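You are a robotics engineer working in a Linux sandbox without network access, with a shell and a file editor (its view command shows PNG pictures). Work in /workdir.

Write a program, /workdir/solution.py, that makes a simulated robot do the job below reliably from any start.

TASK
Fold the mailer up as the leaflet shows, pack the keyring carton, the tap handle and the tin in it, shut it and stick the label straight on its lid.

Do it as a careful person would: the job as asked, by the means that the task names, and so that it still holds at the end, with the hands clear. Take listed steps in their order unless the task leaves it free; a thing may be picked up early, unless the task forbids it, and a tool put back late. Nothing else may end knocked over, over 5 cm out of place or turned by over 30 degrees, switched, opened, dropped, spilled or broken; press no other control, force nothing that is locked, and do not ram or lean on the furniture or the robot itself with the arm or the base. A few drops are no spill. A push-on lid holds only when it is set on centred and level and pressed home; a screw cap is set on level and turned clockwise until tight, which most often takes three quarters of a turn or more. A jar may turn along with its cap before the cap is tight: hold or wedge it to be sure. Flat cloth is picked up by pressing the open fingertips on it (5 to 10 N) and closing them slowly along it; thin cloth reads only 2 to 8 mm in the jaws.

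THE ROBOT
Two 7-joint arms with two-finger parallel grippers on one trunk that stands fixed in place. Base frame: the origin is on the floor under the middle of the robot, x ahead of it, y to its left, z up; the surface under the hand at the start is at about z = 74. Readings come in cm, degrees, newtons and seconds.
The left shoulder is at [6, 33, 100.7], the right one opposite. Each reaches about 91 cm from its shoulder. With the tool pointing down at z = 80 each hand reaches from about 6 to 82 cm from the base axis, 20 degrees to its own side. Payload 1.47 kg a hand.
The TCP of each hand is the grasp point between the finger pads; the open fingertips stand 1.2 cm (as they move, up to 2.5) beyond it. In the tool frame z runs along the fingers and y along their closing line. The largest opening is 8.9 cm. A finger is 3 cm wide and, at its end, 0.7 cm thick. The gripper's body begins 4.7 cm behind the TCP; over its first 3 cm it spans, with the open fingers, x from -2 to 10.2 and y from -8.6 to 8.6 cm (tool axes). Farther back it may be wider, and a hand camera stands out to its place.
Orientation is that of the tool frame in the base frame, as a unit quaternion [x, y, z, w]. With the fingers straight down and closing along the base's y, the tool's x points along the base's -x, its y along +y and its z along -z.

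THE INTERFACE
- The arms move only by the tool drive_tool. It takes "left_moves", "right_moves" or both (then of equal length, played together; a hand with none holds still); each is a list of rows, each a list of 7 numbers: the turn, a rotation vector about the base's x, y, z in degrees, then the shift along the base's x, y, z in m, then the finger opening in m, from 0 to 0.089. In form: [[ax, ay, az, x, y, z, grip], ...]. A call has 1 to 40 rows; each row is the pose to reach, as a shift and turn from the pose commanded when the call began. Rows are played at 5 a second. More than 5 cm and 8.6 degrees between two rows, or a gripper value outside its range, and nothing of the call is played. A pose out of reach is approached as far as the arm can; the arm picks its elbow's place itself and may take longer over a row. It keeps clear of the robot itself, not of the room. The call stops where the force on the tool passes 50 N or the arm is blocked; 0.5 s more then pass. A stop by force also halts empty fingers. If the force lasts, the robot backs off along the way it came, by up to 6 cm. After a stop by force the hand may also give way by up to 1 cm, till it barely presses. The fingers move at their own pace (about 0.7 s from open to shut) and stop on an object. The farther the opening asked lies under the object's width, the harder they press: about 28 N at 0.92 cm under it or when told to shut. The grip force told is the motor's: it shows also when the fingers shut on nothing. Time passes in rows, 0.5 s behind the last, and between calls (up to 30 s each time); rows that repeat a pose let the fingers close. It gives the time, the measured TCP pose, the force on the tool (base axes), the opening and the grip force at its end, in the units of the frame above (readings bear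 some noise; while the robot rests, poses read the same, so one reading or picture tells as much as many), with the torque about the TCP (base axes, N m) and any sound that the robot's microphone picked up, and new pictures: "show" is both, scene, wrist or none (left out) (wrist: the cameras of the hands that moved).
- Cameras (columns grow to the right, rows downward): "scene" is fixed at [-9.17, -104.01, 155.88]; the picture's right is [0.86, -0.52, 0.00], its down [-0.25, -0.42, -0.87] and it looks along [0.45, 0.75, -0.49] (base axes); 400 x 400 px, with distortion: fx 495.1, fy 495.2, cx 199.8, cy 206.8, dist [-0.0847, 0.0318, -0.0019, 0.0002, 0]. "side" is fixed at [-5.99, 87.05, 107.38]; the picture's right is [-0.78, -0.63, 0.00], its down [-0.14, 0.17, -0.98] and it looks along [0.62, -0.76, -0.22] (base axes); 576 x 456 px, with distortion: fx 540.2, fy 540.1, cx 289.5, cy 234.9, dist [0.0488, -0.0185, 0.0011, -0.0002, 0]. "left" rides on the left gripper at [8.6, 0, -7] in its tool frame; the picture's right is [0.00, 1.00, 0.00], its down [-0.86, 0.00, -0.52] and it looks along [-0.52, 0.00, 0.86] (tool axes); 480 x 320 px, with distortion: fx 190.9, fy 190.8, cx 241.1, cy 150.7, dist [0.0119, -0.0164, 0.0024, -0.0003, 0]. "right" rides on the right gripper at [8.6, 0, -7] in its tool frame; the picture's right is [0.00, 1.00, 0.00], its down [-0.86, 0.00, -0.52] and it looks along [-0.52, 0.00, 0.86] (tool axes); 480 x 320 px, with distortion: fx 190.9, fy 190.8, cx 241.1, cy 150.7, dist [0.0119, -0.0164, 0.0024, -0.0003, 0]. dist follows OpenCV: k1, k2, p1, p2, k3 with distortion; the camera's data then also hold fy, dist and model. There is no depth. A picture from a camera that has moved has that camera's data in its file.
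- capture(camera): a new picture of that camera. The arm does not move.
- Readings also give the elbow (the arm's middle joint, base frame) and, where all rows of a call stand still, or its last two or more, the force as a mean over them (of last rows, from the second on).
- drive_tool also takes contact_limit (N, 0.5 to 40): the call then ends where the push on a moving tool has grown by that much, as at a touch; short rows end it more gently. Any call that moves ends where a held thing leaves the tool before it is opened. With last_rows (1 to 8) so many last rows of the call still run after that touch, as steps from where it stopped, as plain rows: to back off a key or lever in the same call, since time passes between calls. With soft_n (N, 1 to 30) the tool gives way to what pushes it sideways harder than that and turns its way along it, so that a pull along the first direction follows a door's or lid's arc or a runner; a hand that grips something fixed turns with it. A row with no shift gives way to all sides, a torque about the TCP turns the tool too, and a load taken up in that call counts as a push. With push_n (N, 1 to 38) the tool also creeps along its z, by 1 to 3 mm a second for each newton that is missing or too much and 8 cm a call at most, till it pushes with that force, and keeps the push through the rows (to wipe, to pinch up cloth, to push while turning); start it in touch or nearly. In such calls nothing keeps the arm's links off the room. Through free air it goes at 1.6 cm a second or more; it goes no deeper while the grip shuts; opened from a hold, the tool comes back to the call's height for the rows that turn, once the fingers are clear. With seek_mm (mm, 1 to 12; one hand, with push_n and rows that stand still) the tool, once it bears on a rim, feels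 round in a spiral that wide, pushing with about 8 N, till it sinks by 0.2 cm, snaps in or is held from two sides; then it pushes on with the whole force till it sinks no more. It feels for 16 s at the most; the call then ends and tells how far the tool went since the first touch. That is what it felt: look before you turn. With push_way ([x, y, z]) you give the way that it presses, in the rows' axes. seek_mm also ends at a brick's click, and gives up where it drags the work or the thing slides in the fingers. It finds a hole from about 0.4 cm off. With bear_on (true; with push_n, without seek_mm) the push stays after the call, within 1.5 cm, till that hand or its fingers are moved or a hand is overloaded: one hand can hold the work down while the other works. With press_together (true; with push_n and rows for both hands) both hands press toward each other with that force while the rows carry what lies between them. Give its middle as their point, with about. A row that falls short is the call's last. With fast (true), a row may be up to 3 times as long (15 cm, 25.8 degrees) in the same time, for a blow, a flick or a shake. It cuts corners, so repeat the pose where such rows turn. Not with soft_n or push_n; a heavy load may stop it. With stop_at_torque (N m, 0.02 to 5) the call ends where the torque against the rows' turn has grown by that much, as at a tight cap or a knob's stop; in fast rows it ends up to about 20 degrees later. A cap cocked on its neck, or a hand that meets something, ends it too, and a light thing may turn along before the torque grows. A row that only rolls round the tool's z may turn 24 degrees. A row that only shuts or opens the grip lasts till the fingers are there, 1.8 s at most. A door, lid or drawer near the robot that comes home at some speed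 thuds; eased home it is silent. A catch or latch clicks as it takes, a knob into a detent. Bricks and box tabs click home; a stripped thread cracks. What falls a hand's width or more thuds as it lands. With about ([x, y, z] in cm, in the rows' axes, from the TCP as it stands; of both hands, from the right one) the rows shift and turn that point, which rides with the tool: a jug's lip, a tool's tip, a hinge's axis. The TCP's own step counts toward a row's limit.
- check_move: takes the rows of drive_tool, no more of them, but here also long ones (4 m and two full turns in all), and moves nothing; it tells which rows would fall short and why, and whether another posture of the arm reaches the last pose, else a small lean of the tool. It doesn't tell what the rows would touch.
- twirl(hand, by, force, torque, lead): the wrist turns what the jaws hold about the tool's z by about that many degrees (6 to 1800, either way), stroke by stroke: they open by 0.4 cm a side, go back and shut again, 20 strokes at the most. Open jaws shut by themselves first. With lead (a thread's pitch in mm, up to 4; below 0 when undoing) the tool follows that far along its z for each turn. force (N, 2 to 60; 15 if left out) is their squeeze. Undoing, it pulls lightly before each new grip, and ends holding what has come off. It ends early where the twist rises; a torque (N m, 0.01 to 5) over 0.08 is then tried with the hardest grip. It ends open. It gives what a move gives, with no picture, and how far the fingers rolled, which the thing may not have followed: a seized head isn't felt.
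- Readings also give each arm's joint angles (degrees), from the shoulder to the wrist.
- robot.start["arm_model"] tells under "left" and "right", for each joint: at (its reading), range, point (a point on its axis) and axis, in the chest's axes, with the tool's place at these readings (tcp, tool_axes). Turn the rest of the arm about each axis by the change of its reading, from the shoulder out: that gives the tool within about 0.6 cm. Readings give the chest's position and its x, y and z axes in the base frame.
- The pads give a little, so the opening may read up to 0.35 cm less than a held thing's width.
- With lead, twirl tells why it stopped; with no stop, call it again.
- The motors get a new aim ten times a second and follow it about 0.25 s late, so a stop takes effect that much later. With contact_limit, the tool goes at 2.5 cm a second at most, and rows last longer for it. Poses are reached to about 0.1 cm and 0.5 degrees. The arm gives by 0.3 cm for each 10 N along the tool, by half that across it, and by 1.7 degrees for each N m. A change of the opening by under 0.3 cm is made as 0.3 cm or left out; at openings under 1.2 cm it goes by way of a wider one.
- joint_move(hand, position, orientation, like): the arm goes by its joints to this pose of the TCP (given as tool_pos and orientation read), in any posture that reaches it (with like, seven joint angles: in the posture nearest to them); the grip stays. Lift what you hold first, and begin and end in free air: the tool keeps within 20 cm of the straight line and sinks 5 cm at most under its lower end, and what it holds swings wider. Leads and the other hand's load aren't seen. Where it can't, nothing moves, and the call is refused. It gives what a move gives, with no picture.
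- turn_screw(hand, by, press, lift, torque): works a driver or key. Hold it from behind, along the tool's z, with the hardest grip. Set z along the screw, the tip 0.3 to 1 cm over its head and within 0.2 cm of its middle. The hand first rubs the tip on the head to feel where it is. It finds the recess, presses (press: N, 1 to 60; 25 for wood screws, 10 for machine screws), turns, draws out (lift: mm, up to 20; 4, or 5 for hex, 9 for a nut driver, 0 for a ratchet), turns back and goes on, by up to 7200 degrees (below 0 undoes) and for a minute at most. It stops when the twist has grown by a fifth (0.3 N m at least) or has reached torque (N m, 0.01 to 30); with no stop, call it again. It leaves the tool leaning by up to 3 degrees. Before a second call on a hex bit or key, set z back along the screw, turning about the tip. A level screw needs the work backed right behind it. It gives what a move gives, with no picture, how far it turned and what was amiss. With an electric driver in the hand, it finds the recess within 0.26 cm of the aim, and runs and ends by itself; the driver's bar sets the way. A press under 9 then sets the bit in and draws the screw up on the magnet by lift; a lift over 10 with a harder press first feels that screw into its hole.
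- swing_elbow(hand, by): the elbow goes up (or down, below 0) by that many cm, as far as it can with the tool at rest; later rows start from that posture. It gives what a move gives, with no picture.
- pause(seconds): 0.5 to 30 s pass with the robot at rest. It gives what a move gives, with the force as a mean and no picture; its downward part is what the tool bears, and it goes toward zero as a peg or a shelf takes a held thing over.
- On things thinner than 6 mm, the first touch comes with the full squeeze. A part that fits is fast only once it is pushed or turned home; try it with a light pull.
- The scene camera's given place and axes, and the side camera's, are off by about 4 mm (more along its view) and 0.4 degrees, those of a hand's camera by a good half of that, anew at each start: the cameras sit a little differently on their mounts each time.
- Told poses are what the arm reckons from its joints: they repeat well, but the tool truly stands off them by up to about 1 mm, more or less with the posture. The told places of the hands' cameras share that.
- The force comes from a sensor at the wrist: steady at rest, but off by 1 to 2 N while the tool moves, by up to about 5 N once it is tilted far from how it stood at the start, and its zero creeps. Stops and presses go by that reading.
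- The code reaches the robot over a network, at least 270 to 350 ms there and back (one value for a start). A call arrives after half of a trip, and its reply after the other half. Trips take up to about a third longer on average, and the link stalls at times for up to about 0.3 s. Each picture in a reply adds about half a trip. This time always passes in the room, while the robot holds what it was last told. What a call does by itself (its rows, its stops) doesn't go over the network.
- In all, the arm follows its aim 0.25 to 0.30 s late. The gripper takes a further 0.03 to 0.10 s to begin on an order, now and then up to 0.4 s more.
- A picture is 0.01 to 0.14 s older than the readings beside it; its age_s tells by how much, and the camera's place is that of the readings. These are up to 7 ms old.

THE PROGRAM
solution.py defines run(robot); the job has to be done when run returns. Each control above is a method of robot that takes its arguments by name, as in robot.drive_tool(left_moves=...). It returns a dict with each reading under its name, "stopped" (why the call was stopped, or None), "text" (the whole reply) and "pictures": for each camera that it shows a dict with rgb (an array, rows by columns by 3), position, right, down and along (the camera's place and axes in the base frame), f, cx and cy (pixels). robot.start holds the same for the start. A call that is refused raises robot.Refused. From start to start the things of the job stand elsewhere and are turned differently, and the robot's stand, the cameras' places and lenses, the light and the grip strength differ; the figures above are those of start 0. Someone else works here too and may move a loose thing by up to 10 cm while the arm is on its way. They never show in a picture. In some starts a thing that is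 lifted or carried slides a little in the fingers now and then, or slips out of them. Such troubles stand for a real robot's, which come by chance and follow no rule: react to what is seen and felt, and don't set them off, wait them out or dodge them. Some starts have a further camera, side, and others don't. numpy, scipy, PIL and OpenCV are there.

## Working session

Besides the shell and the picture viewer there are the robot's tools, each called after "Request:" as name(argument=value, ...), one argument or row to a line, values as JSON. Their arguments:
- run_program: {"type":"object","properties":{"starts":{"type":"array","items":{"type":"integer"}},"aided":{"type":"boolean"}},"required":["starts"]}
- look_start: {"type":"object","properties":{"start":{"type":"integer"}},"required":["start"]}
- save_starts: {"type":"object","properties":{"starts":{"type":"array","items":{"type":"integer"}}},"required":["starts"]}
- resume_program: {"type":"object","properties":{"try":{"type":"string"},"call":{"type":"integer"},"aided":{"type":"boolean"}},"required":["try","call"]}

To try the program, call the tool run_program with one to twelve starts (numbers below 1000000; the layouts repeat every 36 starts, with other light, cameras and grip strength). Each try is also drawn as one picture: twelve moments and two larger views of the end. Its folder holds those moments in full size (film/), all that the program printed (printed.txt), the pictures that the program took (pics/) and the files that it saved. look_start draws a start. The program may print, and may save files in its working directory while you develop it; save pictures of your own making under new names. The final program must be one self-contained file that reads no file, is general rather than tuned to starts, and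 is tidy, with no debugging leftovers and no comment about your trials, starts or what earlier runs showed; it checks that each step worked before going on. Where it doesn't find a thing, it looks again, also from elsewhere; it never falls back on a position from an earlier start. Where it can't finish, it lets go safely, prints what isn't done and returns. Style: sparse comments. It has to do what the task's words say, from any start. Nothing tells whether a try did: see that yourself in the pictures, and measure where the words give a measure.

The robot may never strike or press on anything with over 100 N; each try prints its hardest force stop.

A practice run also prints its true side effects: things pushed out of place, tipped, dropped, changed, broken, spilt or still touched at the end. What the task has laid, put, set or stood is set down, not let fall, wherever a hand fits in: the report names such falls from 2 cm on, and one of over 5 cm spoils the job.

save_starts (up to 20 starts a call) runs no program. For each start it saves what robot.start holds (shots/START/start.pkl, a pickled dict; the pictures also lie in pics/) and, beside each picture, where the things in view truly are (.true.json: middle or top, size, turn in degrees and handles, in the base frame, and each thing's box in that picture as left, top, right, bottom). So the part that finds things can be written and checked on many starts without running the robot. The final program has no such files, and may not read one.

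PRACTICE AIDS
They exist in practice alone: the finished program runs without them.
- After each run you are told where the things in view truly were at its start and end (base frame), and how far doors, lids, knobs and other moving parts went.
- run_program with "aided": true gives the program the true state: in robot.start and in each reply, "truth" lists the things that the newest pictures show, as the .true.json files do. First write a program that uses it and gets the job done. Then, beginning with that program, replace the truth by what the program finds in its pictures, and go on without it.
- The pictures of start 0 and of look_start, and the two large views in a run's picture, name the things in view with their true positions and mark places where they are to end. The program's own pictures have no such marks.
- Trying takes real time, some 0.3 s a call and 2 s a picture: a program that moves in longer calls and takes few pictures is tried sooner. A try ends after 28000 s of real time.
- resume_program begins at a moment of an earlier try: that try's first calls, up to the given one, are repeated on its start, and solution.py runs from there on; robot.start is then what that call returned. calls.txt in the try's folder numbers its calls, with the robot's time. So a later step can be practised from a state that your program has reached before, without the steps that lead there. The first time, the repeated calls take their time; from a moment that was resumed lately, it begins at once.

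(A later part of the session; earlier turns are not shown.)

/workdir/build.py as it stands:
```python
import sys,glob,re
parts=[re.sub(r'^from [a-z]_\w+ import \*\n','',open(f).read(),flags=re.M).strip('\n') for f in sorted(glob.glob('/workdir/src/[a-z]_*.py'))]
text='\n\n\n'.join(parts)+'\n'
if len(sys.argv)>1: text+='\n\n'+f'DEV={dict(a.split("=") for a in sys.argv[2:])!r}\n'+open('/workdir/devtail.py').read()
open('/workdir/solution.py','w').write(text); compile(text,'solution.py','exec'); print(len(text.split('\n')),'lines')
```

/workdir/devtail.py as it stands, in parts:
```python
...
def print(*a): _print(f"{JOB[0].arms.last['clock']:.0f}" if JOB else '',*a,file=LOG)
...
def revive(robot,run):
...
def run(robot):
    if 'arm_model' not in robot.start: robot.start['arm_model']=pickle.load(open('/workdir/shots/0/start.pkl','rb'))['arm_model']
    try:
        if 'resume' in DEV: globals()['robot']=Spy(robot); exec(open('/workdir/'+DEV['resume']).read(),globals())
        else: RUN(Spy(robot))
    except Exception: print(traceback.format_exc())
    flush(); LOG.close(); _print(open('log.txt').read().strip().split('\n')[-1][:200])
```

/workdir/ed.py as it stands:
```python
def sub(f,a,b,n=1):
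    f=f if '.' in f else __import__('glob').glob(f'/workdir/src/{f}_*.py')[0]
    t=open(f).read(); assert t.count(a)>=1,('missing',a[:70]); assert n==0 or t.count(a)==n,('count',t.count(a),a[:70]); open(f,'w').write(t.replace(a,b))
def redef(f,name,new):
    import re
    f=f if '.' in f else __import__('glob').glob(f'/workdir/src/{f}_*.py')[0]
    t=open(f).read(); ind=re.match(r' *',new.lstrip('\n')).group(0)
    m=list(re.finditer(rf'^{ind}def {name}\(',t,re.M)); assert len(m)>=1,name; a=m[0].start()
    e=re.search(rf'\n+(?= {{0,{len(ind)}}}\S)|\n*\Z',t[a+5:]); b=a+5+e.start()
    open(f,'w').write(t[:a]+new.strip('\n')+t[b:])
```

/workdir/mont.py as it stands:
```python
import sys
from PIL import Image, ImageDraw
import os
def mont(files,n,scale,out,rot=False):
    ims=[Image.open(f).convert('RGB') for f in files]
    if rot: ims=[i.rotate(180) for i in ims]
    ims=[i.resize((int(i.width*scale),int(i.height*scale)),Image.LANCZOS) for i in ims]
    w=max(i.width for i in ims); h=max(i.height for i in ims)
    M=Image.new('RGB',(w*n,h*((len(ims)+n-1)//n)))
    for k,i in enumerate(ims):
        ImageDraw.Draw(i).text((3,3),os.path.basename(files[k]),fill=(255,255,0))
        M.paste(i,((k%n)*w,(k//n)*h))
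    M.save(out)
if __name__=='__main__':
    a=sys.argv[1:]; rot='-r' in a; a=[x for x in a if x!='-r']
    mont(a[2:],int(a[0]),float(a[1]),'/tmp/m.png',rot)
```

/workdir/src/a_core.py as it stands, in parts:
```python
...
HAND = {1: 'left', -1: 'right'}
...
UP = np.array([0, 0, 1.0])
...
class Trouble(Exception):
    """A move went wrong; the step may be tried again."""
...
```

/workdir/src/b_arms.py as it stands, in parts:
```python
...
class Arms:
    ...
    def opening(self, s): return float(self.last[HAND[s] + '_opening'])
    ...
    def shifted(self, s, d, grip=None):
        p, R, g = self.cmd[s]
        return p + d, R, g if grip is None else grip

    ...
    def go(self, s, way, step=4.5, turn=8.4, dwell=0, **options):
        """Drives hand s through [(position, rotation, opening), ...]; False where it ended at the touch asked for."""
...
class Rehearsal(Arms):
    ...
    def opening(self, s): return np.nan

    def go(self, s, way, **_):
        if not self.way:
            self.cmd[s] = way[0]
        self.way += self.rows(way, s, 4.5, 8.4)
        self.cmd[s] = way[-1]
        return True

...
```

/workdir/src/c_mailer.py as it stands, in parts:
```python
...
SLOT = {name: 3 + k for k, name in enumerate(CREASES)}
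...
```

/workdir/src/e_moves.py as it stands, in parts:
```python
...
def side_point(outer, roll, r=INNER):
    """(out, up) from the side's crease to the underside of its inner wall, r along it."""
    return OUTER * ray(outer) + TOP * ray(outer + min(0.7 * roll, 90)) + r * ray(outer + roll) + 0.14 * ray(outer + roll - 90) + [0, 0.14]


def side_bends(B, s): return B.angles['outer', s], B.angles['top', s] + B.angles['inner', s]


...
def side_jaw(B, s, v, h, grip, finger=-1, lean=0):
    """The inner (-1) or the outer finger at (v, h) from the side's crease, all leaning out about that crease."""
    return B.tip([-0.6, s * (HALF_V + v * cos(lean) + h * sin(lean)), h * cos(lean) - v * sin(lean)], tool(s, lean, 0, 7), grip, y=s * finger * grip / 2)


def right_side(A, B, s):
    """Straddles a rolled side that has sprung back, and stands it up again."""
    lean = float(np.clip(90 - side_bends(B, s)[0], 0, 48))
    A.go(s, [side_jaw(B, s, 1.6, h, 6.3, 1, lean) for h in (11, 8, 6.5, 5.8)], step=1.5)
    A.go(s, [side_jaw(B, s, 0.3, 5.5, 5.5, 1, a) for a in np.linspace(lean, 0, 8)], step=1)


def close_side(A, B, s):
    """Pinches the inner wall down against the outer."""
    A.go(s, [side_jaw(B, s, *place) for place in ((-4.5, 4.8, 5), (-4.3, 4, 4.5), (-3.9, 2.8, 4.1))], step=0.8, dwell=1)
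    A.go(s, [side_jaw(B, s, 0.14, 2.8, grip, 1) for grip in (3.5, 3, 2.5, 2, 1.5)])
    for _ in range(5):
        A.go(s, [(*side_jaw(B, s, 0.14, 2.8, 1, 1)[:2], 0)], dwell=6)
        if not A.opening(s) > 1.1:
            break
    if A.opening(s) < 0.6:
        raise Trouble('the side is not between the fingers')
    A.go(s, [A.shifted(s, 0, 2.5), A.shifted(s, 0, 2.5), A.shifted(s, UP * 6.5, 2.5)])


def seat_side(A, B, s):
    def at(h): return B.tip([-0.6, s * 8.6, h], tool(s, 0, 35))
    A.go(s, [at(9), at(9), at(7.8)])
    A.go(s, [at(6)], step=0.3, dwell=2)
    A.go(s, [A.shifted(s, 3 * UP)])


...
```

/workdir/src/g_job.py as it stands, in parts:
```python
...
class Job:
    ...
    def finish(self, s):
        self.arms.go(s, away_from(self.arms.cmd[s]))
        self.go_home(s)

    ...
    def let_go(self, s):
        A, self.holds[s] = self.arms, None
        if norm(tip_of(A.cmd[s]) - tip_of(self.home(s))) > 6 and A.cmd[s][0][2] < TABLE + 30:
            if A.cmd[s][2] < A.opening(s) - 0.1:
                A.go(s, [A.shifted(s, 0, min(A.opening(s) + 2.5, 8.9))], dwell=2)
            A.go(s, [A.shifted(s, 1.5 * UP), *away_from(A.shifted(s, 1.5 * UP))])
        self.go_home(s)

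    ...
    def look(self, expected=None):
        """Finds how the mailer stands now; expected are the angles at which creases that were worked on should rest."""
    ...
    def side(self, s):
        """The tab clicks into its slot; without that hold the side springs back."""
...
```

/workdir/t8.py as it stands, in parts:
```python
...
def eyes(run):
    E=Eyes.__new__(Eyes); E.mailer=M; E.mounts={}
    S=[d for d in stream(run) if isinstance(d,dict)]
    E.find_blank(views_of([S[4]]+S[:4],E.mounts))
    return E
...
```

Request:
resume_program(
  try="runs/050_start60",
  call=273,
  aided=true,
)

```text
start 60: the program ran to its end; ended at 659 s after 47 calls; force stops 0; side effects: so box front is still touched; picture: runs/053_start60/film.png
truly, at the start (base frame, cm): mailer middle [46.1, 0.5, 74.1], turned -88.0 degrees; keyring carton middle [74.3, 19.4, 74.8], turned -31.0 degrees; mailer inside top [46.5, 0.5, 74.3], turned -88.0 degrees; tap handle middle [49.0, 35.2, 74.9], turned 17.0 degrees; tin middle [56.3, 21.4, 74.9], turned 36.0 degrees; label middle [60.1, -34.8, 81.6], turned -126.0 degrees; mailer right outer wall middle [46.6, -12.2, 74.1], turned to -0.0 degrees (shut 90.0, open 0.0); mailer right wall top middle [46.7, -16.0, 74.1], turned to -0.0 degrees (shut 90.0, open 0.0); mailer right front ear middle [38.1, -11.1, 74.1], turned to -0.0 degrees (shut 90.0, open 0.0); mailer right back ear middle [54.9, -10.4, 74.1], turned to 0.0 degrees (shut 90.0, open 0.0); mailer right inner wall middle [46.9, -19.6, 74.1], turned to -0.0 degrees (shut 90.0, open 0.0); mailer front wall middle [37.6, 0.2, 74.1], turned to -0.0 degrees (shut 90.0, open 0.0); mailer back wall middle [54.6, 0.8, 74.1], turned to -0.0 degrees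 (shut 90.0, open 0.0); mailer right lid wing middle [63.4, -9.5, 74.1], turned to 0.0 degrees (shut 90.0, open 0.0); mailer lid middle [63.0, 1.2, 74.1], turned to -0.0 degrees (shut 90.0, open 0.0); mailer left front ear middle [37.2, 11.4, 74.1], turned to -0.0 degrees (shut 90.0, open 0.0)
truly, at the end (base frame, cm): mailer middle [48.5, 0.2, 74.1], turned -82.0 degrees; keyring carton middle [67.3, 23.9, 74.8], turned -31.0 degrees; mailer inside top [48.9, 0.3, 74.3], turned -82.0 degrees; tap handle middle [49.0, 35.2, 74.9], turned 17.0 degrees; tin middle [56.8, 28.4, 74.9], turned 36.0 degrees; label middle [60.1, -34.8, 81.6], turned -126.0 degrees; mailer front wall middle [43.4, -0.5, 77.5], turned to 89.1 degrees (shut 90.0, open 0.0); mailer right front ear middle [44.9, -11.6, 77.4], turned to 0.0 degrees (shut 90.0, open 0.0); mailer right back ear middle [52.7, -8.4, 77.4], turned to 87.1 degrees (shut 90.0, open 0.0); mailer right outer wall middle [50.3, -12.4, 74.2], turned to 0.4 degrees (shut 90.0, open 0.0); mailer back wall middle [53.7, 1.0, 77.6], turned to 89.1 degrees (shut 90.0, open 0.0); mailer lid middle [53.8, 1.0, 85.9], turned to -0.7 degrees (shut 90.0, open 0.0); mailer right lid wing middle [55.3, -9.6, 85.9], turned to 0.9 degrees (shut 90.0, open 0.0); mailer right wall top middle [50.8, -16.1, 74.2], turned to -0.2 degrees (shut 90.0, open 0.0); mailer left front ear middle [44.4, 8.7, 77.4], turned to 91.3 degrees (shut 90.0, open 0.0); mailer left back ear middle [50.2, 9.6, 77.4], turned to 88.3 degrees (shut 90.0, open 0.0)
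truly, parts that move: mailer right outer wall turns from 90 (shut) to 0 (open) degrees: -0 at the start, -0 to 0.6 on the way, 0.4 at the end; mailer right wall top turns from 90 (shut) to 0 (open) degrees: -0 at the start, -1 to 1.1 on the way, -0.2 at the end; mailer right front ear turns from 90 (shut) to 0 (open) degrees: -0 at the start, -0 to 0.1 on the way, 0 at the end; mailer right back ear turns from 90 (shut) to 0 (open) degrees: 0 at the start, -69.7 to 162.8 on the way, 87.1 at the end; mailer right inner wall turns from 90 (shut) to 0 (open) degrees: -0 at the start, -0 to 1.1 on the way, 0.2 at the end; mailer front wall turns from 90 (shut) to 0 (open) degrees: -0 at the start, -0 to 129.4 on the way, 89.1 at the end; mailer back wall turns from 90 (shut) to 0 (open) degrees: -0 at the start, -0 to 160.2 on the way, 89.1 at the end; mailer right lid wing turns from 90 (shut) to 0 (open) degrees: 0 at the start, 0 to 1.8 on the way, 0.9 at the end
658 LOOK @48.4,0.3,368 q0.82 LOW=40? LWT=46? LIW=52?
```

```bash
cd /workdir; ls -lt --time-style=full-iso runs | head -9
```

```text
total 356
drwxr-xr-x 4 agent agent 4096 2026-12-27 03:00:15.112046551 +0000 053_start60
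drwxr-xr-x 4 agent agent 4096 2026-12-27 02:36:28.600110614 +0000 052_start71
drwxr-xr-x 4 agent agent 4096 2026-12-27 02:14:16.244170448 +0000 051_start24
drwxr-xr-x 4 agent agent 4096 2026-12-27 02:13:51.152171575 +0000 051_start132
drwxr-xr-x 4 agent agent 4096 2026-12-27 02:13:50.956171584 +0000 051_start168
drwxr-xr-x 4 agent agent 4096 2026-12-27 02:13:49.832171634 +0000 051_start60
drwxr-xr-x 4 agent agent 4096 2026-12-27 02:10:20.796181022 +0000 051_start96
drwxr-xr-x 4 agent agent 4096 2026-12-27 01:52:38.244228740 +0000 050_start36
```

```bash
cd /workdir && grep -h RES runs/051_*/log.txt | sed 's/\.0\b//g' | cut -c1-170 | sort -k3; echo; cat runs/052_start71/log.txt | cut -c1-220; echo;  cat runs/053_start60/log.txt | cut -c1-220
```

```text
107 RES {'follow': 1} pressed [0.1, -0, -0.1] got 0.69 [0.7, 0.2] [[-3, 1, 10], [-4, -2, 9]] [[-4, 1, 11], [3, -1, 6]]
33 RES {'follow': 1} pressed [0.1, -0, -0] got 0.62 [0.4, 0.2] [[-1, 2, 8], [-2, -1, 8]] [[-5, 3, 11], [3, -1, 7]]
61 RES {'force': 16} pressed [0, 0, 0.3] got 0.61 [0.4, 0.2] [[-5, 3, 16], [-3, -6, 16]] [[5, 3, 14], [-5, -3, 14]]
84 RES {'force': 25, 'step': 2.8} pressed [0.1, 0, -0] got 0.74 [0.5, -0] [[-6, 4, 23], [-7, -8, 26]] [[-10, 5, 24], [8, -6, 25]]
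107 RES {'force': 3.5, 'step': 0.7} pressed [0, 0, -0.3] got 0.56 [0.6, 0.2] [[-0, 1, 3], [-1, -2, 5]] [[2, 0, 5], [-3, -2, 8]]
32 RES {'force': 3.5, 'step': 0.7} pressed [0.1, 0, 0.3] got 0.53 [0.2, -0] [[-1, 0, 4], [-2, -1, 5]] [[-3, 2, 7], [2, -1, 5]]
57 RES {'grip': 6} pressed [0.1, -0, -0] got 0.37 [0.5, 0.4] [[0, 0, 6], [-4, -2, 8]] [[3, 0, 6], [-4, -1, 9]]
126 RES {'grip': 6} pressed [0.1, 0, 0] got 0.36 [0.5, 0.3] [[-1, 1, 8], [-3, -2, 8]] [[3, 1, 7], [-4, -2, 8]]
154 RES {'pitch': 0, 'x': 0, 'grip': 6, 'follow': 1} pressed [0, 0, 0.3] got 0.54 [-0.2, -0.3] [[-2, 1, 8], [-4, -2, 10]] [[-5, 1, 11], [3, -1, 7]]
86 RES {'pitch': 0, 'x': 0, 'grip': 6, 'follow': 1} pressed [0, 0, 0] got 0.52 [0.1, -0.3] [[-0, -0, 8], [-3, -1, 9]] [[-4, 3, 10], [3, -1, 8]]
33 RES {'pitch': 0, 'x': 0} pressed [0.1, -0, -0] got 0.43 [0.2, -0.1] [[-3, 1, 9], [-2, -1, 7]] [[-5, 2, 11], [3, -1, 7]]
99 RES {'pitch': 0, 'x': 0} pressed [0.1, -0, 0.1] got 0.43 [-0.2, 0.1] [[-2, 1, 9], [-4, -2, 10]] [[3, 1, 7], [-5, -1, 12]]
144 RES {'pitch': 30} pressed [0, 0, 0] got 0.54 [0.3, 0.1] [[-2, 1, 8], [-1, -3, 9]] [[2, 2, 7], [-3, -2, 8]]
148 RES {'push': 8} pressed [0.1, -0, -0] got 0.59 [0.3, 0] [[-3, 1, 8], [-4, -2, 10]] [[-2, 2, 8], [3, -2, 9]]
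80 RES {'push': 8} pressed [0.1, -0, 0] got 0.57 [0.5, 0] [[-3, 2, 9], [-3, -2, 7]] [[3, 2, 7], [-2, -1, 5]]
130 RES {'r': 14, 'force': 16, 'step': 2.8} pressed [0, 0, -0.3] got 0.62 [0.5, -0] [[-4, 2, 15], [-5, -3, 17]] [[6, 2, 12], [-3, -2, 13]]
61 RES {'r': 14, 'force': 16, 'step': 2.8} pressed [0.1, 0, 0] got 0.56 [0.6, 0.1] [[-5, 2, 15], [-3, -5, 15]] [[4, 1, 12], [-5, -2, 14]]
153 RES {'r': 19} pressed [0, 0, 0] got 0.69 [0.7, 0.1] [[-2, 0, 8], [-2, -2, 8]] [[-4, 1, 10], [3, 0, 7]]
77 RES {'r': 19} pressed [0, 0, 0] got 0.69 [1, -0.2] [[-2, 2, 8], [-3, -1, 8]] [[-4, 2, 9], [3, -2, 9]]
32 RES {'r': 5} pressed [0, 0, 0] got 0.00 [0.1, -0] [[3, -2, 6], [1, -1, 8]] [[-2, 0, 3], [-1, 1, -16]]
111 RES {'r': 5} pressed [0.1, 0, -0.3] got 0.03 [0.3, 0.1] [[-1, 2, 9], [-2, -3, 8]] [[21, 5, 4], [-25, -6, 10]]
174 RES {'roll': 90, 'pitch': 25, 'x': 0} pressed [0, -0, -0] got 0.49 [-0.1, -0.1] [[-2, 1, 8], [-2, -3, 10]] [[-4, 3, 9], [3, -3, 10]]
55 RES {'step': 0.45} pressed [0.1, -0, -0.4] got 0.58 [0.8, 0.2] [[-2, 1, 8], [-4, -3, 10]] [[3, 1, 6], [-4, -1, 10]]
130 RES {'step': 0.45} pressed [0.1, -0, -0] got 0.59 [0.5, 0.2] [[-2, 1, 7], [-2, -2, 8]] [[2, 2, 7], [-4, -4, 10]]
33 RES {} pressed [0.1, -0, -0] got 0.53 [0.4, -0.1] [[-0, 1, 7], [-3, -1, 7]] [[-4, 3, 11], [3, -1, 7]]

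602   close_side L 0,-2,2 0,-3,2g2.1 1,-4,2g1.9 1,-3,3g1.8 0,-3,3g1.8 1,-3,3g1.8 0,1,5g1.0 1,0,1
608   seat_side L 1,-1,1 -8,2,20* 1,0,1
610 heard click
610 LOOK @50.6,-6.7,353 q0.87 LOW=90?

564 LOOK @47.4,0.3,368 q0.20/0.83 err -0.7,-0.1,0.1 FW=75? LOW=41 LWT=87(53) LIW=31(45) RFE=89(0)
564   OVERRIDE [0, 8, 9, 16]
578   hold_front R 0,0,3g0.3 -3,-3,16g0.3
578 LOOK @48.1,0.3,368 q0.89 FW=91 ROW=89(0) RWT=94(-0)
578   OVERRIDE [13, 14]
593   right_side L 0,0,1 0,11,6g6.3
607   close_side L 1,10,10g6.3 0,5,10g4.5 0,9,10g3.8 0,8,9g3.8 0,8,9g3.7 0,9,9g3.7 0,8,9g3.7
607   STOP stopped in row 4 (left hand): the held thing left the tool; the commanded pose is now the measured one
618   close_side L 0,0,0g3.4
624   seat_side L 0,0,1g3.4 -4,4,9g3.4 0,0,0g3.4
627 LOOK @48.4,0.2,368 q0.81 LOW=48? LWT=40? LIW=45?
642   right_side L 0,0,1 0,0,1
650   close_side L 0,0,1 0,1,0 0,1,0g0.9 0,-1,0
656   seat_side L 0,0,0 -2,4,22 0,0,0
658 LOOK @48.4,0.3,368 q0.82 LOW=40? LWT=46? LIW=52?
```

```bash
cd /workdir && ls runs/053_start60 runs/053_start60/film runs/053_start60/pics | head -60; cat devtail.py; cat vt.py | head -70
```

```text
runs/053_start60:
calls.txt
film
film.png
jobs.pkl
log.txt
pics
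printed.txt
shots.pkl
solution.py

runs/053_start60/film:
00_0s.png
01_25s.png
02_61s.png
03_85s.png
04_112s.png
05_161s.png
06_206s.png
07_282s.png
08_352s.png
09_436s.png
10_600s.png
11_659s.png

runs/053_start60/pics:
323_left.json
323_left.png
324_right.json
324_right.png
331_left.json
331_left.png
332_right.json
332_right.png
353_left.json
353_left.png
354_right.json
354_right.png
369_left.json
369_left.png
370_right.json
370_right.png
import pickle, sys, traceback, time
_print=print
LOG=open('log.txt','a',buffering=1); SHOTS=[]; T={}; JOB=[]
def print(*a): _print(f"{JOB[0].arms.last['clock']:.0f}" if JOB else '',*a,file=LOG)
def shout(*a): print(*a); _print(*a)
NAMES={'front':'front wall','back':'back wall','lid':'lid','flap':'tuck flap'}
for _s in HAND:
    for _k,_n in (('outer','outer wall'),('top','wall top'),('inner','inner wall'),('front ear','front ear'),('back ear','back ear'),('wing','lid wing')): NAMES[_k,_s]=f'{HAND[_s]} {_n}'
def short(c): return ''.join(w[0] for w in NAMES[c].split()).upper()
def truth_of(r):
    t=r.get('truth') or []
    if isinstance(t,dict): t=t.get('things',t)
    return {x['name']:x for x in t}
def _take(self,name):
    A=self.arms; r=A.robot.capture(camera=name); pic=r['pictures'][name]; T.update(truth_of(r))
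    d=dict(name=name,pic=pic,truth=truth_of(r),q={s:A.joints(s) for s in HAND},pose={s:(A.pose(s)[0],A.pose(s)[1].as_quat(),A.opening(s)) for s in HAND},
           tag=' '.join(f.name for f in traceback.extract_stack()[-3:-1]),clock=A.last['clock'],state=None if JOB[0].state is None else JOB[0].state.copy())
    SHOTS.append(d)
    with open('shots.pkl','ab') as f: pickle.dump(d,f)
    return View(name,pic,self.mounts.setdefault(name,np.zeros(6)),robot_solids(A))
Eyes.take=_take
def true_state(state):
    st=state.copy(); known=[]
    for k,c in enumerate(CREASES):
        if 'mailer '+NAMES[c] in T: st[3+k]=T['mailer '+NAMES[c]]['now']; known.append(c)
    l,r,m=T.get('mailer left outer wall'),T.get('mailer right outer wall'),T.get('mailer')
    if l and r:
        a,b=np.array(l['pivot'][:2]),np.array(r['pivot'][:2]); st[:2]=(a+b)/2; st[2]+=wrap(bearing(a-b)-90-st[2])
    elif m: st[:2]=m['centre'][:2]; st[2]+=wrap(m['yaw']+90-st[2],180)
    if l or r or m: known.append('pose')
    return st,known
def note(*a):
    with open('shots.pkl','ab') as f: pickle.dump(a,f)
def _look(self,expected=None):
    expected=expected or {}; before=self.state.copy(); T.clear(); t0=time.process_time(); flush(); QUAL.clear()
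    try: LOOK(self,expected)
    except Unfinished:
        if not T: raise
        print('LOST')
    t0=time.process_time()-t0
    if DEV.get('pics'):
        for name in self.eyes.fixed[:int(DEV['pics'])]: self.eyes.take(name)
    st,known=true_state(self.state); note('look',before,expected,st,known,self.state.copy()); save(self)
    out=[f'{short(c)}={self.state[3+k]:.0f}'+('?' if c not in known and T else f'({st[3+k]:.0f})' if abs(st[3+k]-self.state[3+k])>3 else '') for k,c in enumerate(CREASES) if c in expected or abs(st[3+k]-before[3+k])>7 or abs(st[3+k]-self.state[3+k])>7]
    e=self.state[:3]-st[:3]
    print('LOOK @%.1f,%.1f,%.0f'%tuple(self.state[:3]),'q'+'/'.join(f'{q:.2f}' for q in QUAL),*(['err %.1f,%.1f,%.1f'%tuple(e)] if norm(e*[1,1,.2])>.25 else []),*(['tilt',T['mailer']['tilt']] if T.get('mailer',{}).get('tilt') else []),*out,*([f'cpu{t0:.0f}'] if t0>6 else []))
    if DEV.get('look','1')=='1':
        bad=np.abs(st-self.state)>np.r_[.6,.6,3,np.full(len(CREASES),12)]
        if bad.any(): print('  OVERRIDE',np.flatnonzero(bad).tolist()); self.state=np.where(bad,st,self.state)
QUAL=[]
def save(job):
    fr=lambda F: F and (F.o,F.yaw)
    with open('jobs.pkl','ab') as f: pickle.dump(dict(clock=job.arms.last['clock'],state=job.state,mounts=job.eyes.mounts,edge=job.edge,label=fr(job.label),locked=job.locked,
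        items={i.name:fr(F) for i,F in job.items.items()},holds={s:h and (h[0].__name__,np.r_[h[1].o[:2],h[1].yaw]) for s,h in job.holds.items()},grips={s:job.arms.cmd[s][2] for s in HAND}),f)
def revive(robot,run):
    f=open(f'/workdir/runs/{run}/jobs.pkl','rb'); d=None
    while True:
        try: e=pickle.load(f)
        except EOFError: break
        if d is None or e['clock']<=robot.start['clock']+1: d=e
    job=Job(robot); fr=lambda x: x and Frame(x[0],x[1],x[0][2]); job.eyes.fixed=['scene']
    job.state,job.eyes.mounts,job.edge,job.label,job.locked,job.folding=d['state'],d['mounts'],d['edge'],fr(d['label']),d['locked'],True
    job.items={i:fr(d['items'][i.name]) for i in ITEMS if i.name in d['items']}
    job.holds={s:h and (globals()[h[0]],Box(np.r_[h[1],np.zeros(16)])) for s,h in d['holds'].items()}
    for s in HAND: job.arms.cmd[s]=(*job.arms.cmd[s][:2],d['grips'][s])
    return job
def ticket(tag):
    import os
    for k in range(999):
        try: os.makedirs(f'/tmp/tickets/{tag}_{k}'); return k
        except FileExistsError: pass
LOOK=Job.look; Job.look=_look
def watch(cls,name,after):
    f=getattr(cls,name)
    def g(self,*a,**k):
        r=f(self,*a,**k); o=after(self,r,*a,**k); return r if o is None else o
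    setattr(cls,name,g)
watch(Eyes,'quality',lambda self,r,*a: QUAL.append(r))
def off(F,name,period,add=0):
    t=T.get(name)
    return f"off {F.o[0]-t['centre'][0]:.1f},{F.o[1]-t['centre'][1]:.1f},{wrap(F.yaw-t['yaw']-add,period or 1):.0f}" if t and F else ''
def _item(self,r,item,*a,**k):
    print(' ',sys._getframe(1).f_locals['f'].__name__,item.name,*(f'{x:.2f}' if not isinstance(x,Frame) else '@%.1f,%.1f,%.0f %s'%(*x.o[:2],x.yaw,off(x,item.name,item.period)) for x in r))
    t=T.get(item.name)
    if t and DEV.get('items','1')=='1':
        F=[x for x in r if isinstance(x,Frame)][0]; G=Frame(t['centre'],t['yaw'],F.o[2])
        if norm(F.o-G.o)<1 and (r[0] is F or r[0]>0.45): return
        print('  OVERRIDE item')
        return (G,1) if r[0] is F else (1,G)
watch(Eyes,'find_item',_item); watch(Eyes,'fit_item',_item)
def _label(self,r,*a,**k): print('  label',*(f'{x:.2f}' if not isinstance(x,Frame) else '@%.1f,%.1f,%.0f %s'%(*x.o[:2],x.yaw,off(x,'label',180,90)) for x in r if x is not None))
watch(Eyes,'find_label',_label); watch(Eyes,'fit_label',_label)
FB=Job.find_blank
def _fb(self): T.clear(); FB(self)
Job.find_blank=_fb
def _blank(self,r,*a):
    print('BLANK',None if r is None else np.round(r[:3],1).tolist(),*([] if r is None or not T else ['err',np.round(r[:3]-true_state(r)[0][:3],1).tolist()]))
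watch(Eyes,'find_blank',_blank)
watch(Layout,'work_place',lambda self,r,*a: print('GOAL',r[0].tolist(),r[1],'edge',self.edge))
watch(Layout,'next_drag',lambda self,r,*a: r and print('DRAG',r[0].name,r[1].tolist()))
watch(Job,'label_grasp',lambda self,r: print('GRASP',r))
GO=Arms.go; TRACE=[]
def _go(self,s,way,*a,**k):
    f=sys._getframe(1); who=f.f_code.co_name; heard=self.heard
    if who in ('pry','press'): who=f.f_back.f_code.co_name
    try: return GO(self,s,way,*a,**k)
    finally:
        if who in STAGES:
            F=(JOB[0].box.R.inv().apply(self.force(s)) if JOB[0].state is not None else self.force(s))
            if not TRACE or TRACE[0]!=(who,s): flush(); TRACE.append((who,s))
            TRACE.append(','.join(f'{v:.0f}' for v in F).replace('-0','0')+('*' if self.heard!=heard else '')+(f'g{self.opening(s):.1f}' if abs(self.opening(s)-self.cmd[s][2])>0.25 else ''))
            if DEV.get('snap') and who in DEV['snap'].split(','):
                for name in JOB[0].eyes.fixed[:1]+[HAND[-s]]:
                    keep=dict(T); T.clear(); JOB[0].eyes.take(name); st,known=true_state(JOB[0].state); T.clear(); T.update(keep)
                    TRACE.append('['+' '.join(f'{short(c)}{st[3+k]:.0f}' for k,c in enumerate(CREASES) if c in known and abs(st[3+k]-JOB[0].state[3+k])>4)+']')
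        else: flush()
def flush():
    if TRACE: print(' ',TRACE[0][0],'LR'[TRACE[0][1]<0],*TRACE[1:]); TRACE.clear()
Arms.go=_go
STAGES={n for n,f in list(globals().items()) if callable(f) and getattr(f,'__code__',None) and f.__code__.co_varnames[:1]==('A',)}
class Spy:
    def __init__(self,robot): self.r=robot; self.start=robot.start; self.Refused=robot.Refused
    def __getattr__(self,n): return getattr(self.r,n)
    def joint_move(self,**k):
        try: r=self.r.joint_move(**k); print('  joint_move',k['hand'],r['stopped'] or ''); return r
        except self.Refused as e: print('  joint_move refused',str(e)[:100]); raise
    def drive_tool(self,**k):
        r=self.r.drive_tool(**k)
        if r['stopped'] and 'as much as was asked' not in r['stopped']: flush(); print('  STOP',r['stopped'][:150])
        for l in r['text'].split('\n'):
            if 'out of reach' in l: flush(); print('  SHORT',l[:150],{h:r[h+'_joint angles'] for h in HAND.values() if h+'_moves' in k})
        return r
INIT=Job.__init__
def _init(self,robot): INIT(self,robot); JOB.append(self)
Job.__init__=_init
RUN=run
def run(robot):
    if 'arm_model' not in robot.start: robot.start['arm_model']=pickle.load(open('/workdir/shots/0/start.pkl','rb'))['arm_model']
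    try:
        if 'resume' in DEV: globals()['robot']=Spy(robot); exec(open('/workdir/'+DEV['resume']).read(),globals())
        else: RUN(Spy(robot))
    except Exception: print(traceback.format_exc())
    flush(); LOG.close(); _print(open('log.txt').read().strip().split('\n')[-1][:200])
import sys,pickle,time,json,glob
sys.path.insert(0,'/workdir/src')
from d_eyes import *
from b_arms import *
from PIL import Image
np.set_printoptions(precision=2,suppress=True,linewidth=170)
ST0=pickle.load(open('/workdir/shots/0/start.pkl','rb'))
class Shot(Arms):
    def __init__(A,d):
        A.d=d; A.chains={s:Chain(s,ST0['arm_model'][HAND[s]],ST0['chest position']) for s in HAND}
    def pose(A,s): return A.d['pose'][s][0],Rot.from_quat(A.d['pose'][s][1])
    def opening(A,s): return A.d['pose'][s][2]
    def joints(A,s): return np.reshape(A.d['q'][s],(1,7))
def views_of(D,mounts=None):
    mounts={} if mounts is None else mounts
    return [View(d['name'],d['pic'],mounts.setdefault(d['name'],np.zeros(6)),robot_solids(Shot(d))) for d in D]
def start_shots(s):
    r=pickle.load(open(f'/workdir/shots/{s}/start.pkl','rb'))
    return [dict(name=n,pic=p,q={s:r[h+'_joint angles'] for s,h in HAND.items()},pose={s:(np.array(r[h+'_tool_pos']),r[h+'_orientation'],r[h+'_opening']) for s,h in HAND.items()}) for n,p in r['pictures'].items()]
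M=Mailer()
def draw(v,state=None,z=2,crop=None):
    im=np.clip(v.rgb,0,255).astype(np.uint8); im[v.robot<900]=im[v.robot<900]*0.7+[60,0,0]
    im=cv2.resize(im,None,fx=z,fy=z,interpolation=cv2.INTER_CUBIC)
    if state is not None:
        P=M.edges(state,v.eye)[0]; o,c=M.telling(state,v.eye); k=v.shows(P); px=(v.project(P)+0.5)*z-0.5
        for m,col in ((o&k,(255,0,255)),(c&k,(255,255,0))):
            for p in px[m]: cv2.circle(im,tuple(np.round(p*4).astype(int)),4,col,-1,shift=2)
    return im
def sheet(ims,n):
    h=max(i.shape[0] for i in ims); w=max(i.shape[1] for i in ims); out=np.zeros((h*((len(ims)+n-1)//n),w*n,3),np.uint8)
    for k,i in enumerate(ims): out[k//n*h:k//n*h+i.shape[0],k%n*w:k%n*w+i.shape[1]]=i
    Image.fromarray(out).save('/tmp/m.png')
def stream(run):
    f=open(f'/workdir/runs/{run}/shots.pkl','rb'); out=[]
    while True:
        try: out.append(pickle.load(f))
        except EOFError: return out
def looks(run):
    out,D=[],[]
    for d in stream(run):
        if isinstance(d,dict): D.append(d)
        else: out.append((D,*d[1:])); D=[]
    return out
def zoom(v,centre,size=22,px=320,state=None):
    c=v.project(np.array([centre],float))[0]; r=size*v.focal[0]/max(((centre-v.eye)@v.axes[2]),5); z=px/(2*r)
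    A=np.array([[z,0,px/2-z*c[0]],[0,z,px/2-z*c[1]]]); im=cv2.warpAffine(np.clip(v.rgb*1.25,0,255).astype(np.uint8),A,(px,px),flags=cv2.INTER_CUBIC)
    if state is not None:
        P=M.edges(state,v.eye)[0]; o,k=M.telling(state,v.eye); s=v.shows(P); p=v.project(P)*z+A[:,2]
        for m,col in ((o&s,(255,0,255)),(k&s,(255,255,0))):
            for q in p[m]: cv2.circle(im,tuple(np.round(q*4).astype(int)),3,col,-1,shift=2)
    return im
def text(im,t): cv2.putText(im,t,(3,12),0,0.4,(255,255,0),1); return im
```

View /workdir/runs/053_start60/film.png

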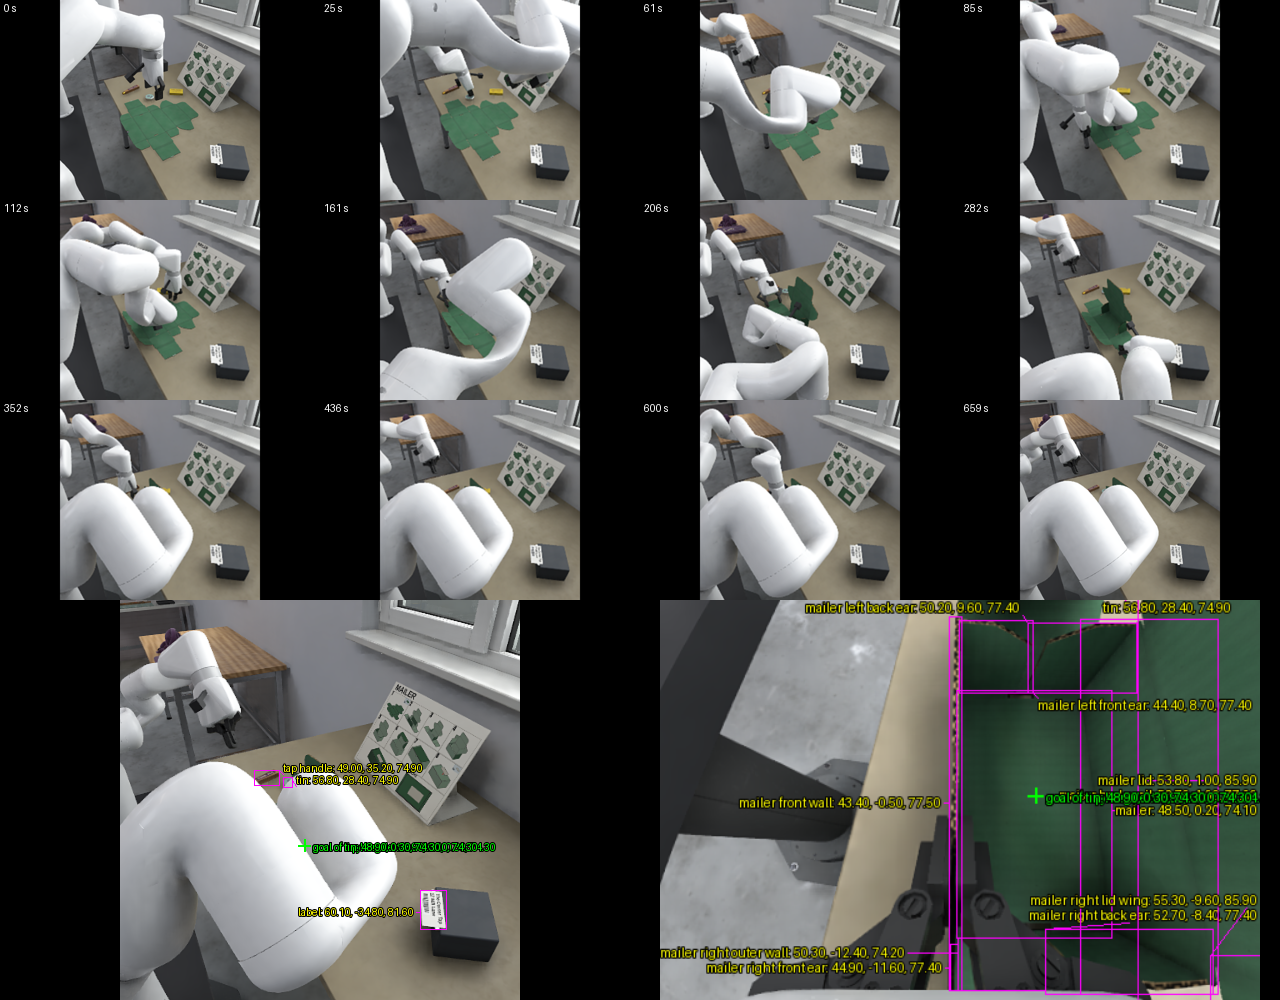

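```bash
cd /workdir && python3 mont.py 2 1 runs/053_start60/pics/{323,331,353,369}_left.png && sed -n '/^ *29[5-9]\|^ *3[0-9][0-9]/p' runs/053_start60/calls.txt | cut -c1-110 | tail -50 | head -34
```

```text
295 606.9 s drive_tool
296 613.9 s drive_tool
297 615.0 s drive_tool
298 616.1 s drive_tool
299 618.5 s drive_tool
300 621.0 s drive_tool
301 622.9 s drive_tool
302 624.5 s drive_tool
303 626.7 s drive_tool
304 627.1 s capture
305 627.6 s capture
306 631.4 s drive_tool
307 633.0 s drive_tool
308 635.9 s drive_tool
309 639.2 s drive_tool
310 641.9 s drive_tool
311 643.9 s drive_tool
312 646.2 s drive_tool
313 648.1 s drive_tool
314 650.4 s drive_tool
315 652.9 s drive_tool
316 654.0 s drive_tool
317 655.6 s drive_tool
318 657.9 s drive_tool
319 658.3 s capture
320 658.9 s capture
```

View /tmp/m.png

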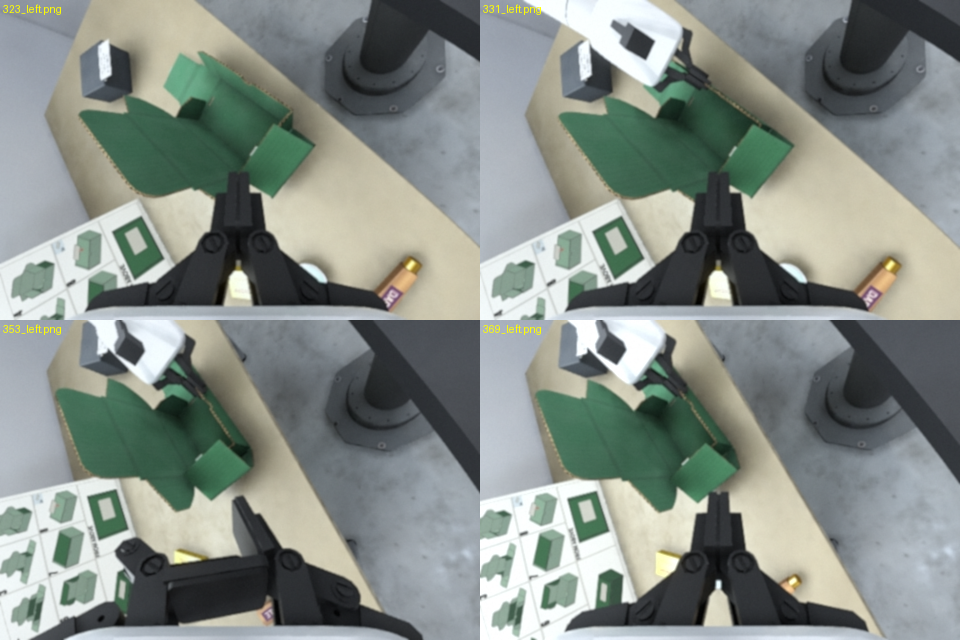

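```bash
cd /workdir
cat ed.py | head -30; python3 - <<'E'
from ed import *
redef('e','close_side','''def close_side(A, B, s):
    """Pinches the inner wall down against the outer, low, where its tab has to slide over the base."""
    A.go(s, [side_jaw(B, s, *place) for place in ((-4.5, 4.8, 5), (-4.3, 4, 4.5), (-3.9, 2.8, 4.1), (-3.4, 1.9, 3.6), (-2.8, 1.4, 3))], step=0.8, dwell=1)
    A.go(s, [side_jaw(B, s, 0.14, 1.3, grip, 1) for grip in (2.5, 2, 1.5)])
    for _ in range(5):
        A.go(s, [(*side_jaw(B, s, 0.14, 1.3, 1, 1)[:2], 0)], dwell=6)
        if not A.opening(s) > 1.1:
            break
    if A.opening(s) < 0.6:
        raise Trouble('the side is not between the fingers')
    A.go(s, [A.shifted(s, 0, 2.5), A.shifted(s, 0, 2.5), A.shifted(s, UP * 8, 2.5)])
''')
sub('devtail.py',"for name in JOB[0].eyes.fixed[:1]+[HAND[-s]]:","for name in [HAND[s],HAND[-s]]:")
E
cat > exp.py <<'E'
def sides(run):
    job=revive(robot,run); A=job.arms; s=1
    if run[-2:]=='71':
        B=job.box; A.heard=''
        A.go(s, [side_jaw(B, s, *side_point(90, 82, 4.1), grip) for grip in (0, 1.5, 3, 4.5, 6, 7.2)], step=1.5, dwell=3)
        A.go(s, [side_jaw(B, s, -4.5, h, grip) for h, grip in ((5.5, 7.2), (5.5, 7.2), (5.2, 6))], step=0.8)
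        close_side(A,B,s); seat_side(A,B,s); job.finish(s); print('heard',A.heard); job.look({('outer',1):90})
    else:
        job.state[:]=0; job.state[:3]=48.4,0.3,8; job.locked=set()
        for c,a in {'front':89,'back':89,('front ear',1):91,('back ear',1):88,('back ear',-1):87,('outer',1):43,('top',1):53,('inner',1):45}.items(): job.state[SLOT[c]]=a
        job.holds={1:None,-1:(hold_front,job.box)}
        job.let_go(1); job.look({('outer',1):50,('top',1):50,('inner',1):40})
        job.side(1)
sides('050_start71' if robot.start['clock']>570 else '050_start60')
E
grep -n "^292\|^273" runs/050_start71/calls.txt runs/050_start60/calls.txt
python3 - <<'E'
from ed import *
redef('e','right_side','''def right_side(A, B, s):
    """Straddles a rolled side that has sprung back, and stands it up again."""
    lean = float(np.clip(90 - side_bends(B, s)[0], 0, 48))
    A.go(s, [side_jaw(B, s, 1.6, h, 7.2, 1, lean) for h in (11, 8, 6.5, 6)], step=1.5)
    A.go(s, [side_jaw(B, s, 0.3, 6, 7.2, 1, a) for a in np.linspace(lean, lean / 2, 4)], step=1)
    A.go(s, [side_jaw(B, s, 0.3, 6, 6.5, 1, a) for a in np.linspace(lean / 2, 0, 4)], step=1)
    A.go(s, [side_jaw(B, s, -4.5, 5.2, 6)], step=0.8)
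''')
E
python3 build.py dev resume=exp.py snap=right_side,close_side,seat_side
```

```text
def sub(f,a,b,n=1):
    f=f if '.' in f else __import__('glob').glob(f'/workdir/src/{f}_*.py')[0]
    t=open(f).read(); assert t.count(a)>=1,('missing',a[:70]); assert n==0 or t.count(a)==n,('count',t.count(a),a[:70]); open(f,'w').write(t.replace(a,b))
def redef(f,name,new):
    import re
    f=f if '.' in f else __import__('glob').glob(f'/workdir/src/{f}_*.py')[0]
    t=open(f).read(); ind=re.match(r' *',new.lstrip('\n')).group(0)
    m=list(re.finditer(rf'^{ind}def {name}\(',t,re.M)); assert len(m)>=1,name; a=m[0].start()
    e=re.search(rf'\n+(?= {{0,{len(ind)}}}\S)|\n*\Z',t[a+5:]); b=a+5+e.start()
    open(f,'w').write(t[:a]+new.strip('\n')+t[b:])
runs/050_start71/calls.txt:273:273 542.4 s drive_tool
runs/050_start71/calls.txt:292:292 577.1 s capture
runs/050_start60/calls.txt:273:273 560.1 s drive_tool
1894 lines
```

Request:
resume_program(
  try="runs/050_start71",
  call=292,
  aided=true,
)

```text
start 71: the program ran to its end; ended at 608 s after 27 calls; force stops 0; side effects: so box front is still touched; picture: runs/054_start71/film.png
truly, at the start (base frame, cm): mailer middle [56.0, -12.9, 74.1], turned -102.0 degrees; keyring carton middle [74.3, 12.4, 74.8], turned -136.0 degrees; mailer inside top [56.4, -13.0, 74.3], turned -102.0 degrees; tap handle middle [55.4, 22.2, 74.9], turned -75.0 degrees; tin middle [46.3, 15.3, 74.9], turned 63.0 degrees; label middle [71.9, -47.3, 81.6], turned -51.0 degrees; mailer left front ear middle [50.1, -0.2, 74.1], turned to -0.0 degrees (shut 90.0, open 0.0); mailer left inner wall middle [60.2, 6.8, 74.1], turned to -0.0 degrees (shut 90.0, open 0.0); mailer left wall top middle [59.4, 3.2, 74.1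], turned to -0.0 degrees (shut 90.0, open 0.0); mailer left outer wall middle [58.6, -0.5, 74.1], turned to -0.0 degrees (shut 90.0, open 0.0); mailer right front ear middle [45.5, -22.2, 74.1], turned to -0.0 degrees (shut 90.0, open 0.0); mailer front wall middle [47.7, -11.2, 74.1], turned to 0.0 degrees (shut 90.0, open 0.0); mailer right outer wall middle [53.4, -25.4, 74.1], turned to -0.0 degrees (shut 90.0, open 0.0); mailer right wall top middle [52.6, -29.1, 74.1], turned to -0.0 degrees (shut 90.0, open 0.0); mailer right inner wall middle [51.8, -32.6, 74.1], turned to -0.0 degrees (shut 90.0, open 0.0); mailer left back ear middle [66.5, -3.7, 74.1], turned to 0.0 degrees (shut 90.0, open 0.0)
truly, at the end (base frame, cm): mailer middle [50.7, -6.7, 74.1], turned -97.0 degrees; keyring carton middle [67.5, 33.9, 74.8], turned -135.0 degrees; mailer inside top [51.1, -6.8, 74.3], turned -97.0 degrees; tap handle middle [61.0, 24.0, 74.9], turned -75.0 degrees; tin middle [46.4, 28.8, 74.9], turned 63.0 degrees; label middle [71.9, -47.3, 81.6], turned -51.0 degrees; mailer right front ear middle [46.7, -15.3, 77.4], turned to 89.5 degrees (shut 90.0, open 0.0); mailer front wall middle [45.6, -6.0, 77.5], turned to 89.9 degrees (shut 90.0, open 0.0); mailer right wall top middle [49.5, -15.7, 80.9], turned to 93.7 degrees (shut 90.0, open 0.0); mailer right inner wall middle [49.6, -15.3, 77.6], turned to 85.7 degrees (shut 90.0, open 0.0); mailer right outer wall middle [49.5, -16.0, 77.6], turned to 89.6 degrees (shut 90.0, open 0.0); mailer back wall middle [55.8, -7.4, 77.6], turned to 89.9 degrees (shut 90.0, open 0.0); mailer lid middle [55.8, -7.4, 85.9], turned to 0.5 degrees (shut 90.0, open 0.0); mailer right lid wing middle [54.3, -18.0, 85.9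], turned to 1.1 degrees (shut 90.0, open 0.0); mailer left front ear middle [49.0, 2.6, 77.4], turned to 89.5 degrees (shut 90.0, open 0.0); mailer left inner wall middle [51.8, 1.9, 77.6], turned to 86.9 degrees (shut 90.0, open 0.0)
truly, parts that move: mailer left front ear turns from 90 (shut) to 0 (open) degrees: -0 at the start, -0 to 91.9 on the way, 89.5 at the end; mailer left inner wall turns from 90 (shut) to 0 (open) degrees: -0 at the start, -0 to 108.8 on the way, 86.9 at the end; mailer left wall top turns from 90 (shut) to 0 (open) degrees: -0 at the start, -0 to 98.4 on the way, 92.5 at the end; mailer left outer wall turns from 90 (shut) to 0 (open) degrees: -0 at the start, -0 to 90.4 on the way, 89.6 at the end; mailer right front ear turns from 90 (shut) to 0 (open) degrees: -0 at the start, -0 to 89.5 on the way, 89.5 at the end; mailer front wall turns from 90 (shut) to 0 (open) degrees: 0 at the start, 0 to 90.1 on the way, 89.9 at the end; mailer right outer wall turns from 90 (shut) to 0 (open) degrees: -0 at the start, -0 to 89.6 on the way, 89.6 at the end; mailer right wall top turns from 90 (shut) to 0 (open) degrees: -0 at the start, -0 to 93.7 on the way, 93.7 at the end
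607   OVERRIDE [9]
```

```bash
cd /workdir; cut -c1-400 runs/054*/log.txt
```

```text
596   close_side L 1,-1,3 [LWT98 LIW61] [LWT98 LIW61] 0,-2,4g2.0 [LWT78 LIW91] [LWT78 LIW92] 2,0,5g1.0 [LWT71 LIW109] [LWT71 LIW109] 0,0,2 [LWT77 LIW102] [LWT77 LIW102]
604   seat_side L 0,0,1 [LWT78 LIW102] [LWT78 LIW102] -8,2,20* [LWT93 LIW87] [LWT93 LIW87] 1,0,1 [LWT92 LIW87] [LWT92 LIW87]
607 heard click
607 LOOK @50.6,-6.7,353 q0.88 LOW=90? LIW=10(87)
607   OVERRIDE [9]
```

```bash
cd /workdir; ls runs | tail -3; grep -c . solution.py; tail -3 solution.py | cut -c1-150; grep -n "^DEV" solution.py
```

```text
052_start71
053_start60
054_start71
1581
        else: RUN(Spy(robot))
    except Exception: print(traceback.format_exc())
    flush(); LOG.close(); _print(open('log.txt').read().strip().split('\n')[-1][:200])
1750:DEV={'resume': 'exp.py', 'snap': 'right_side,close_side,seat_side'}
```

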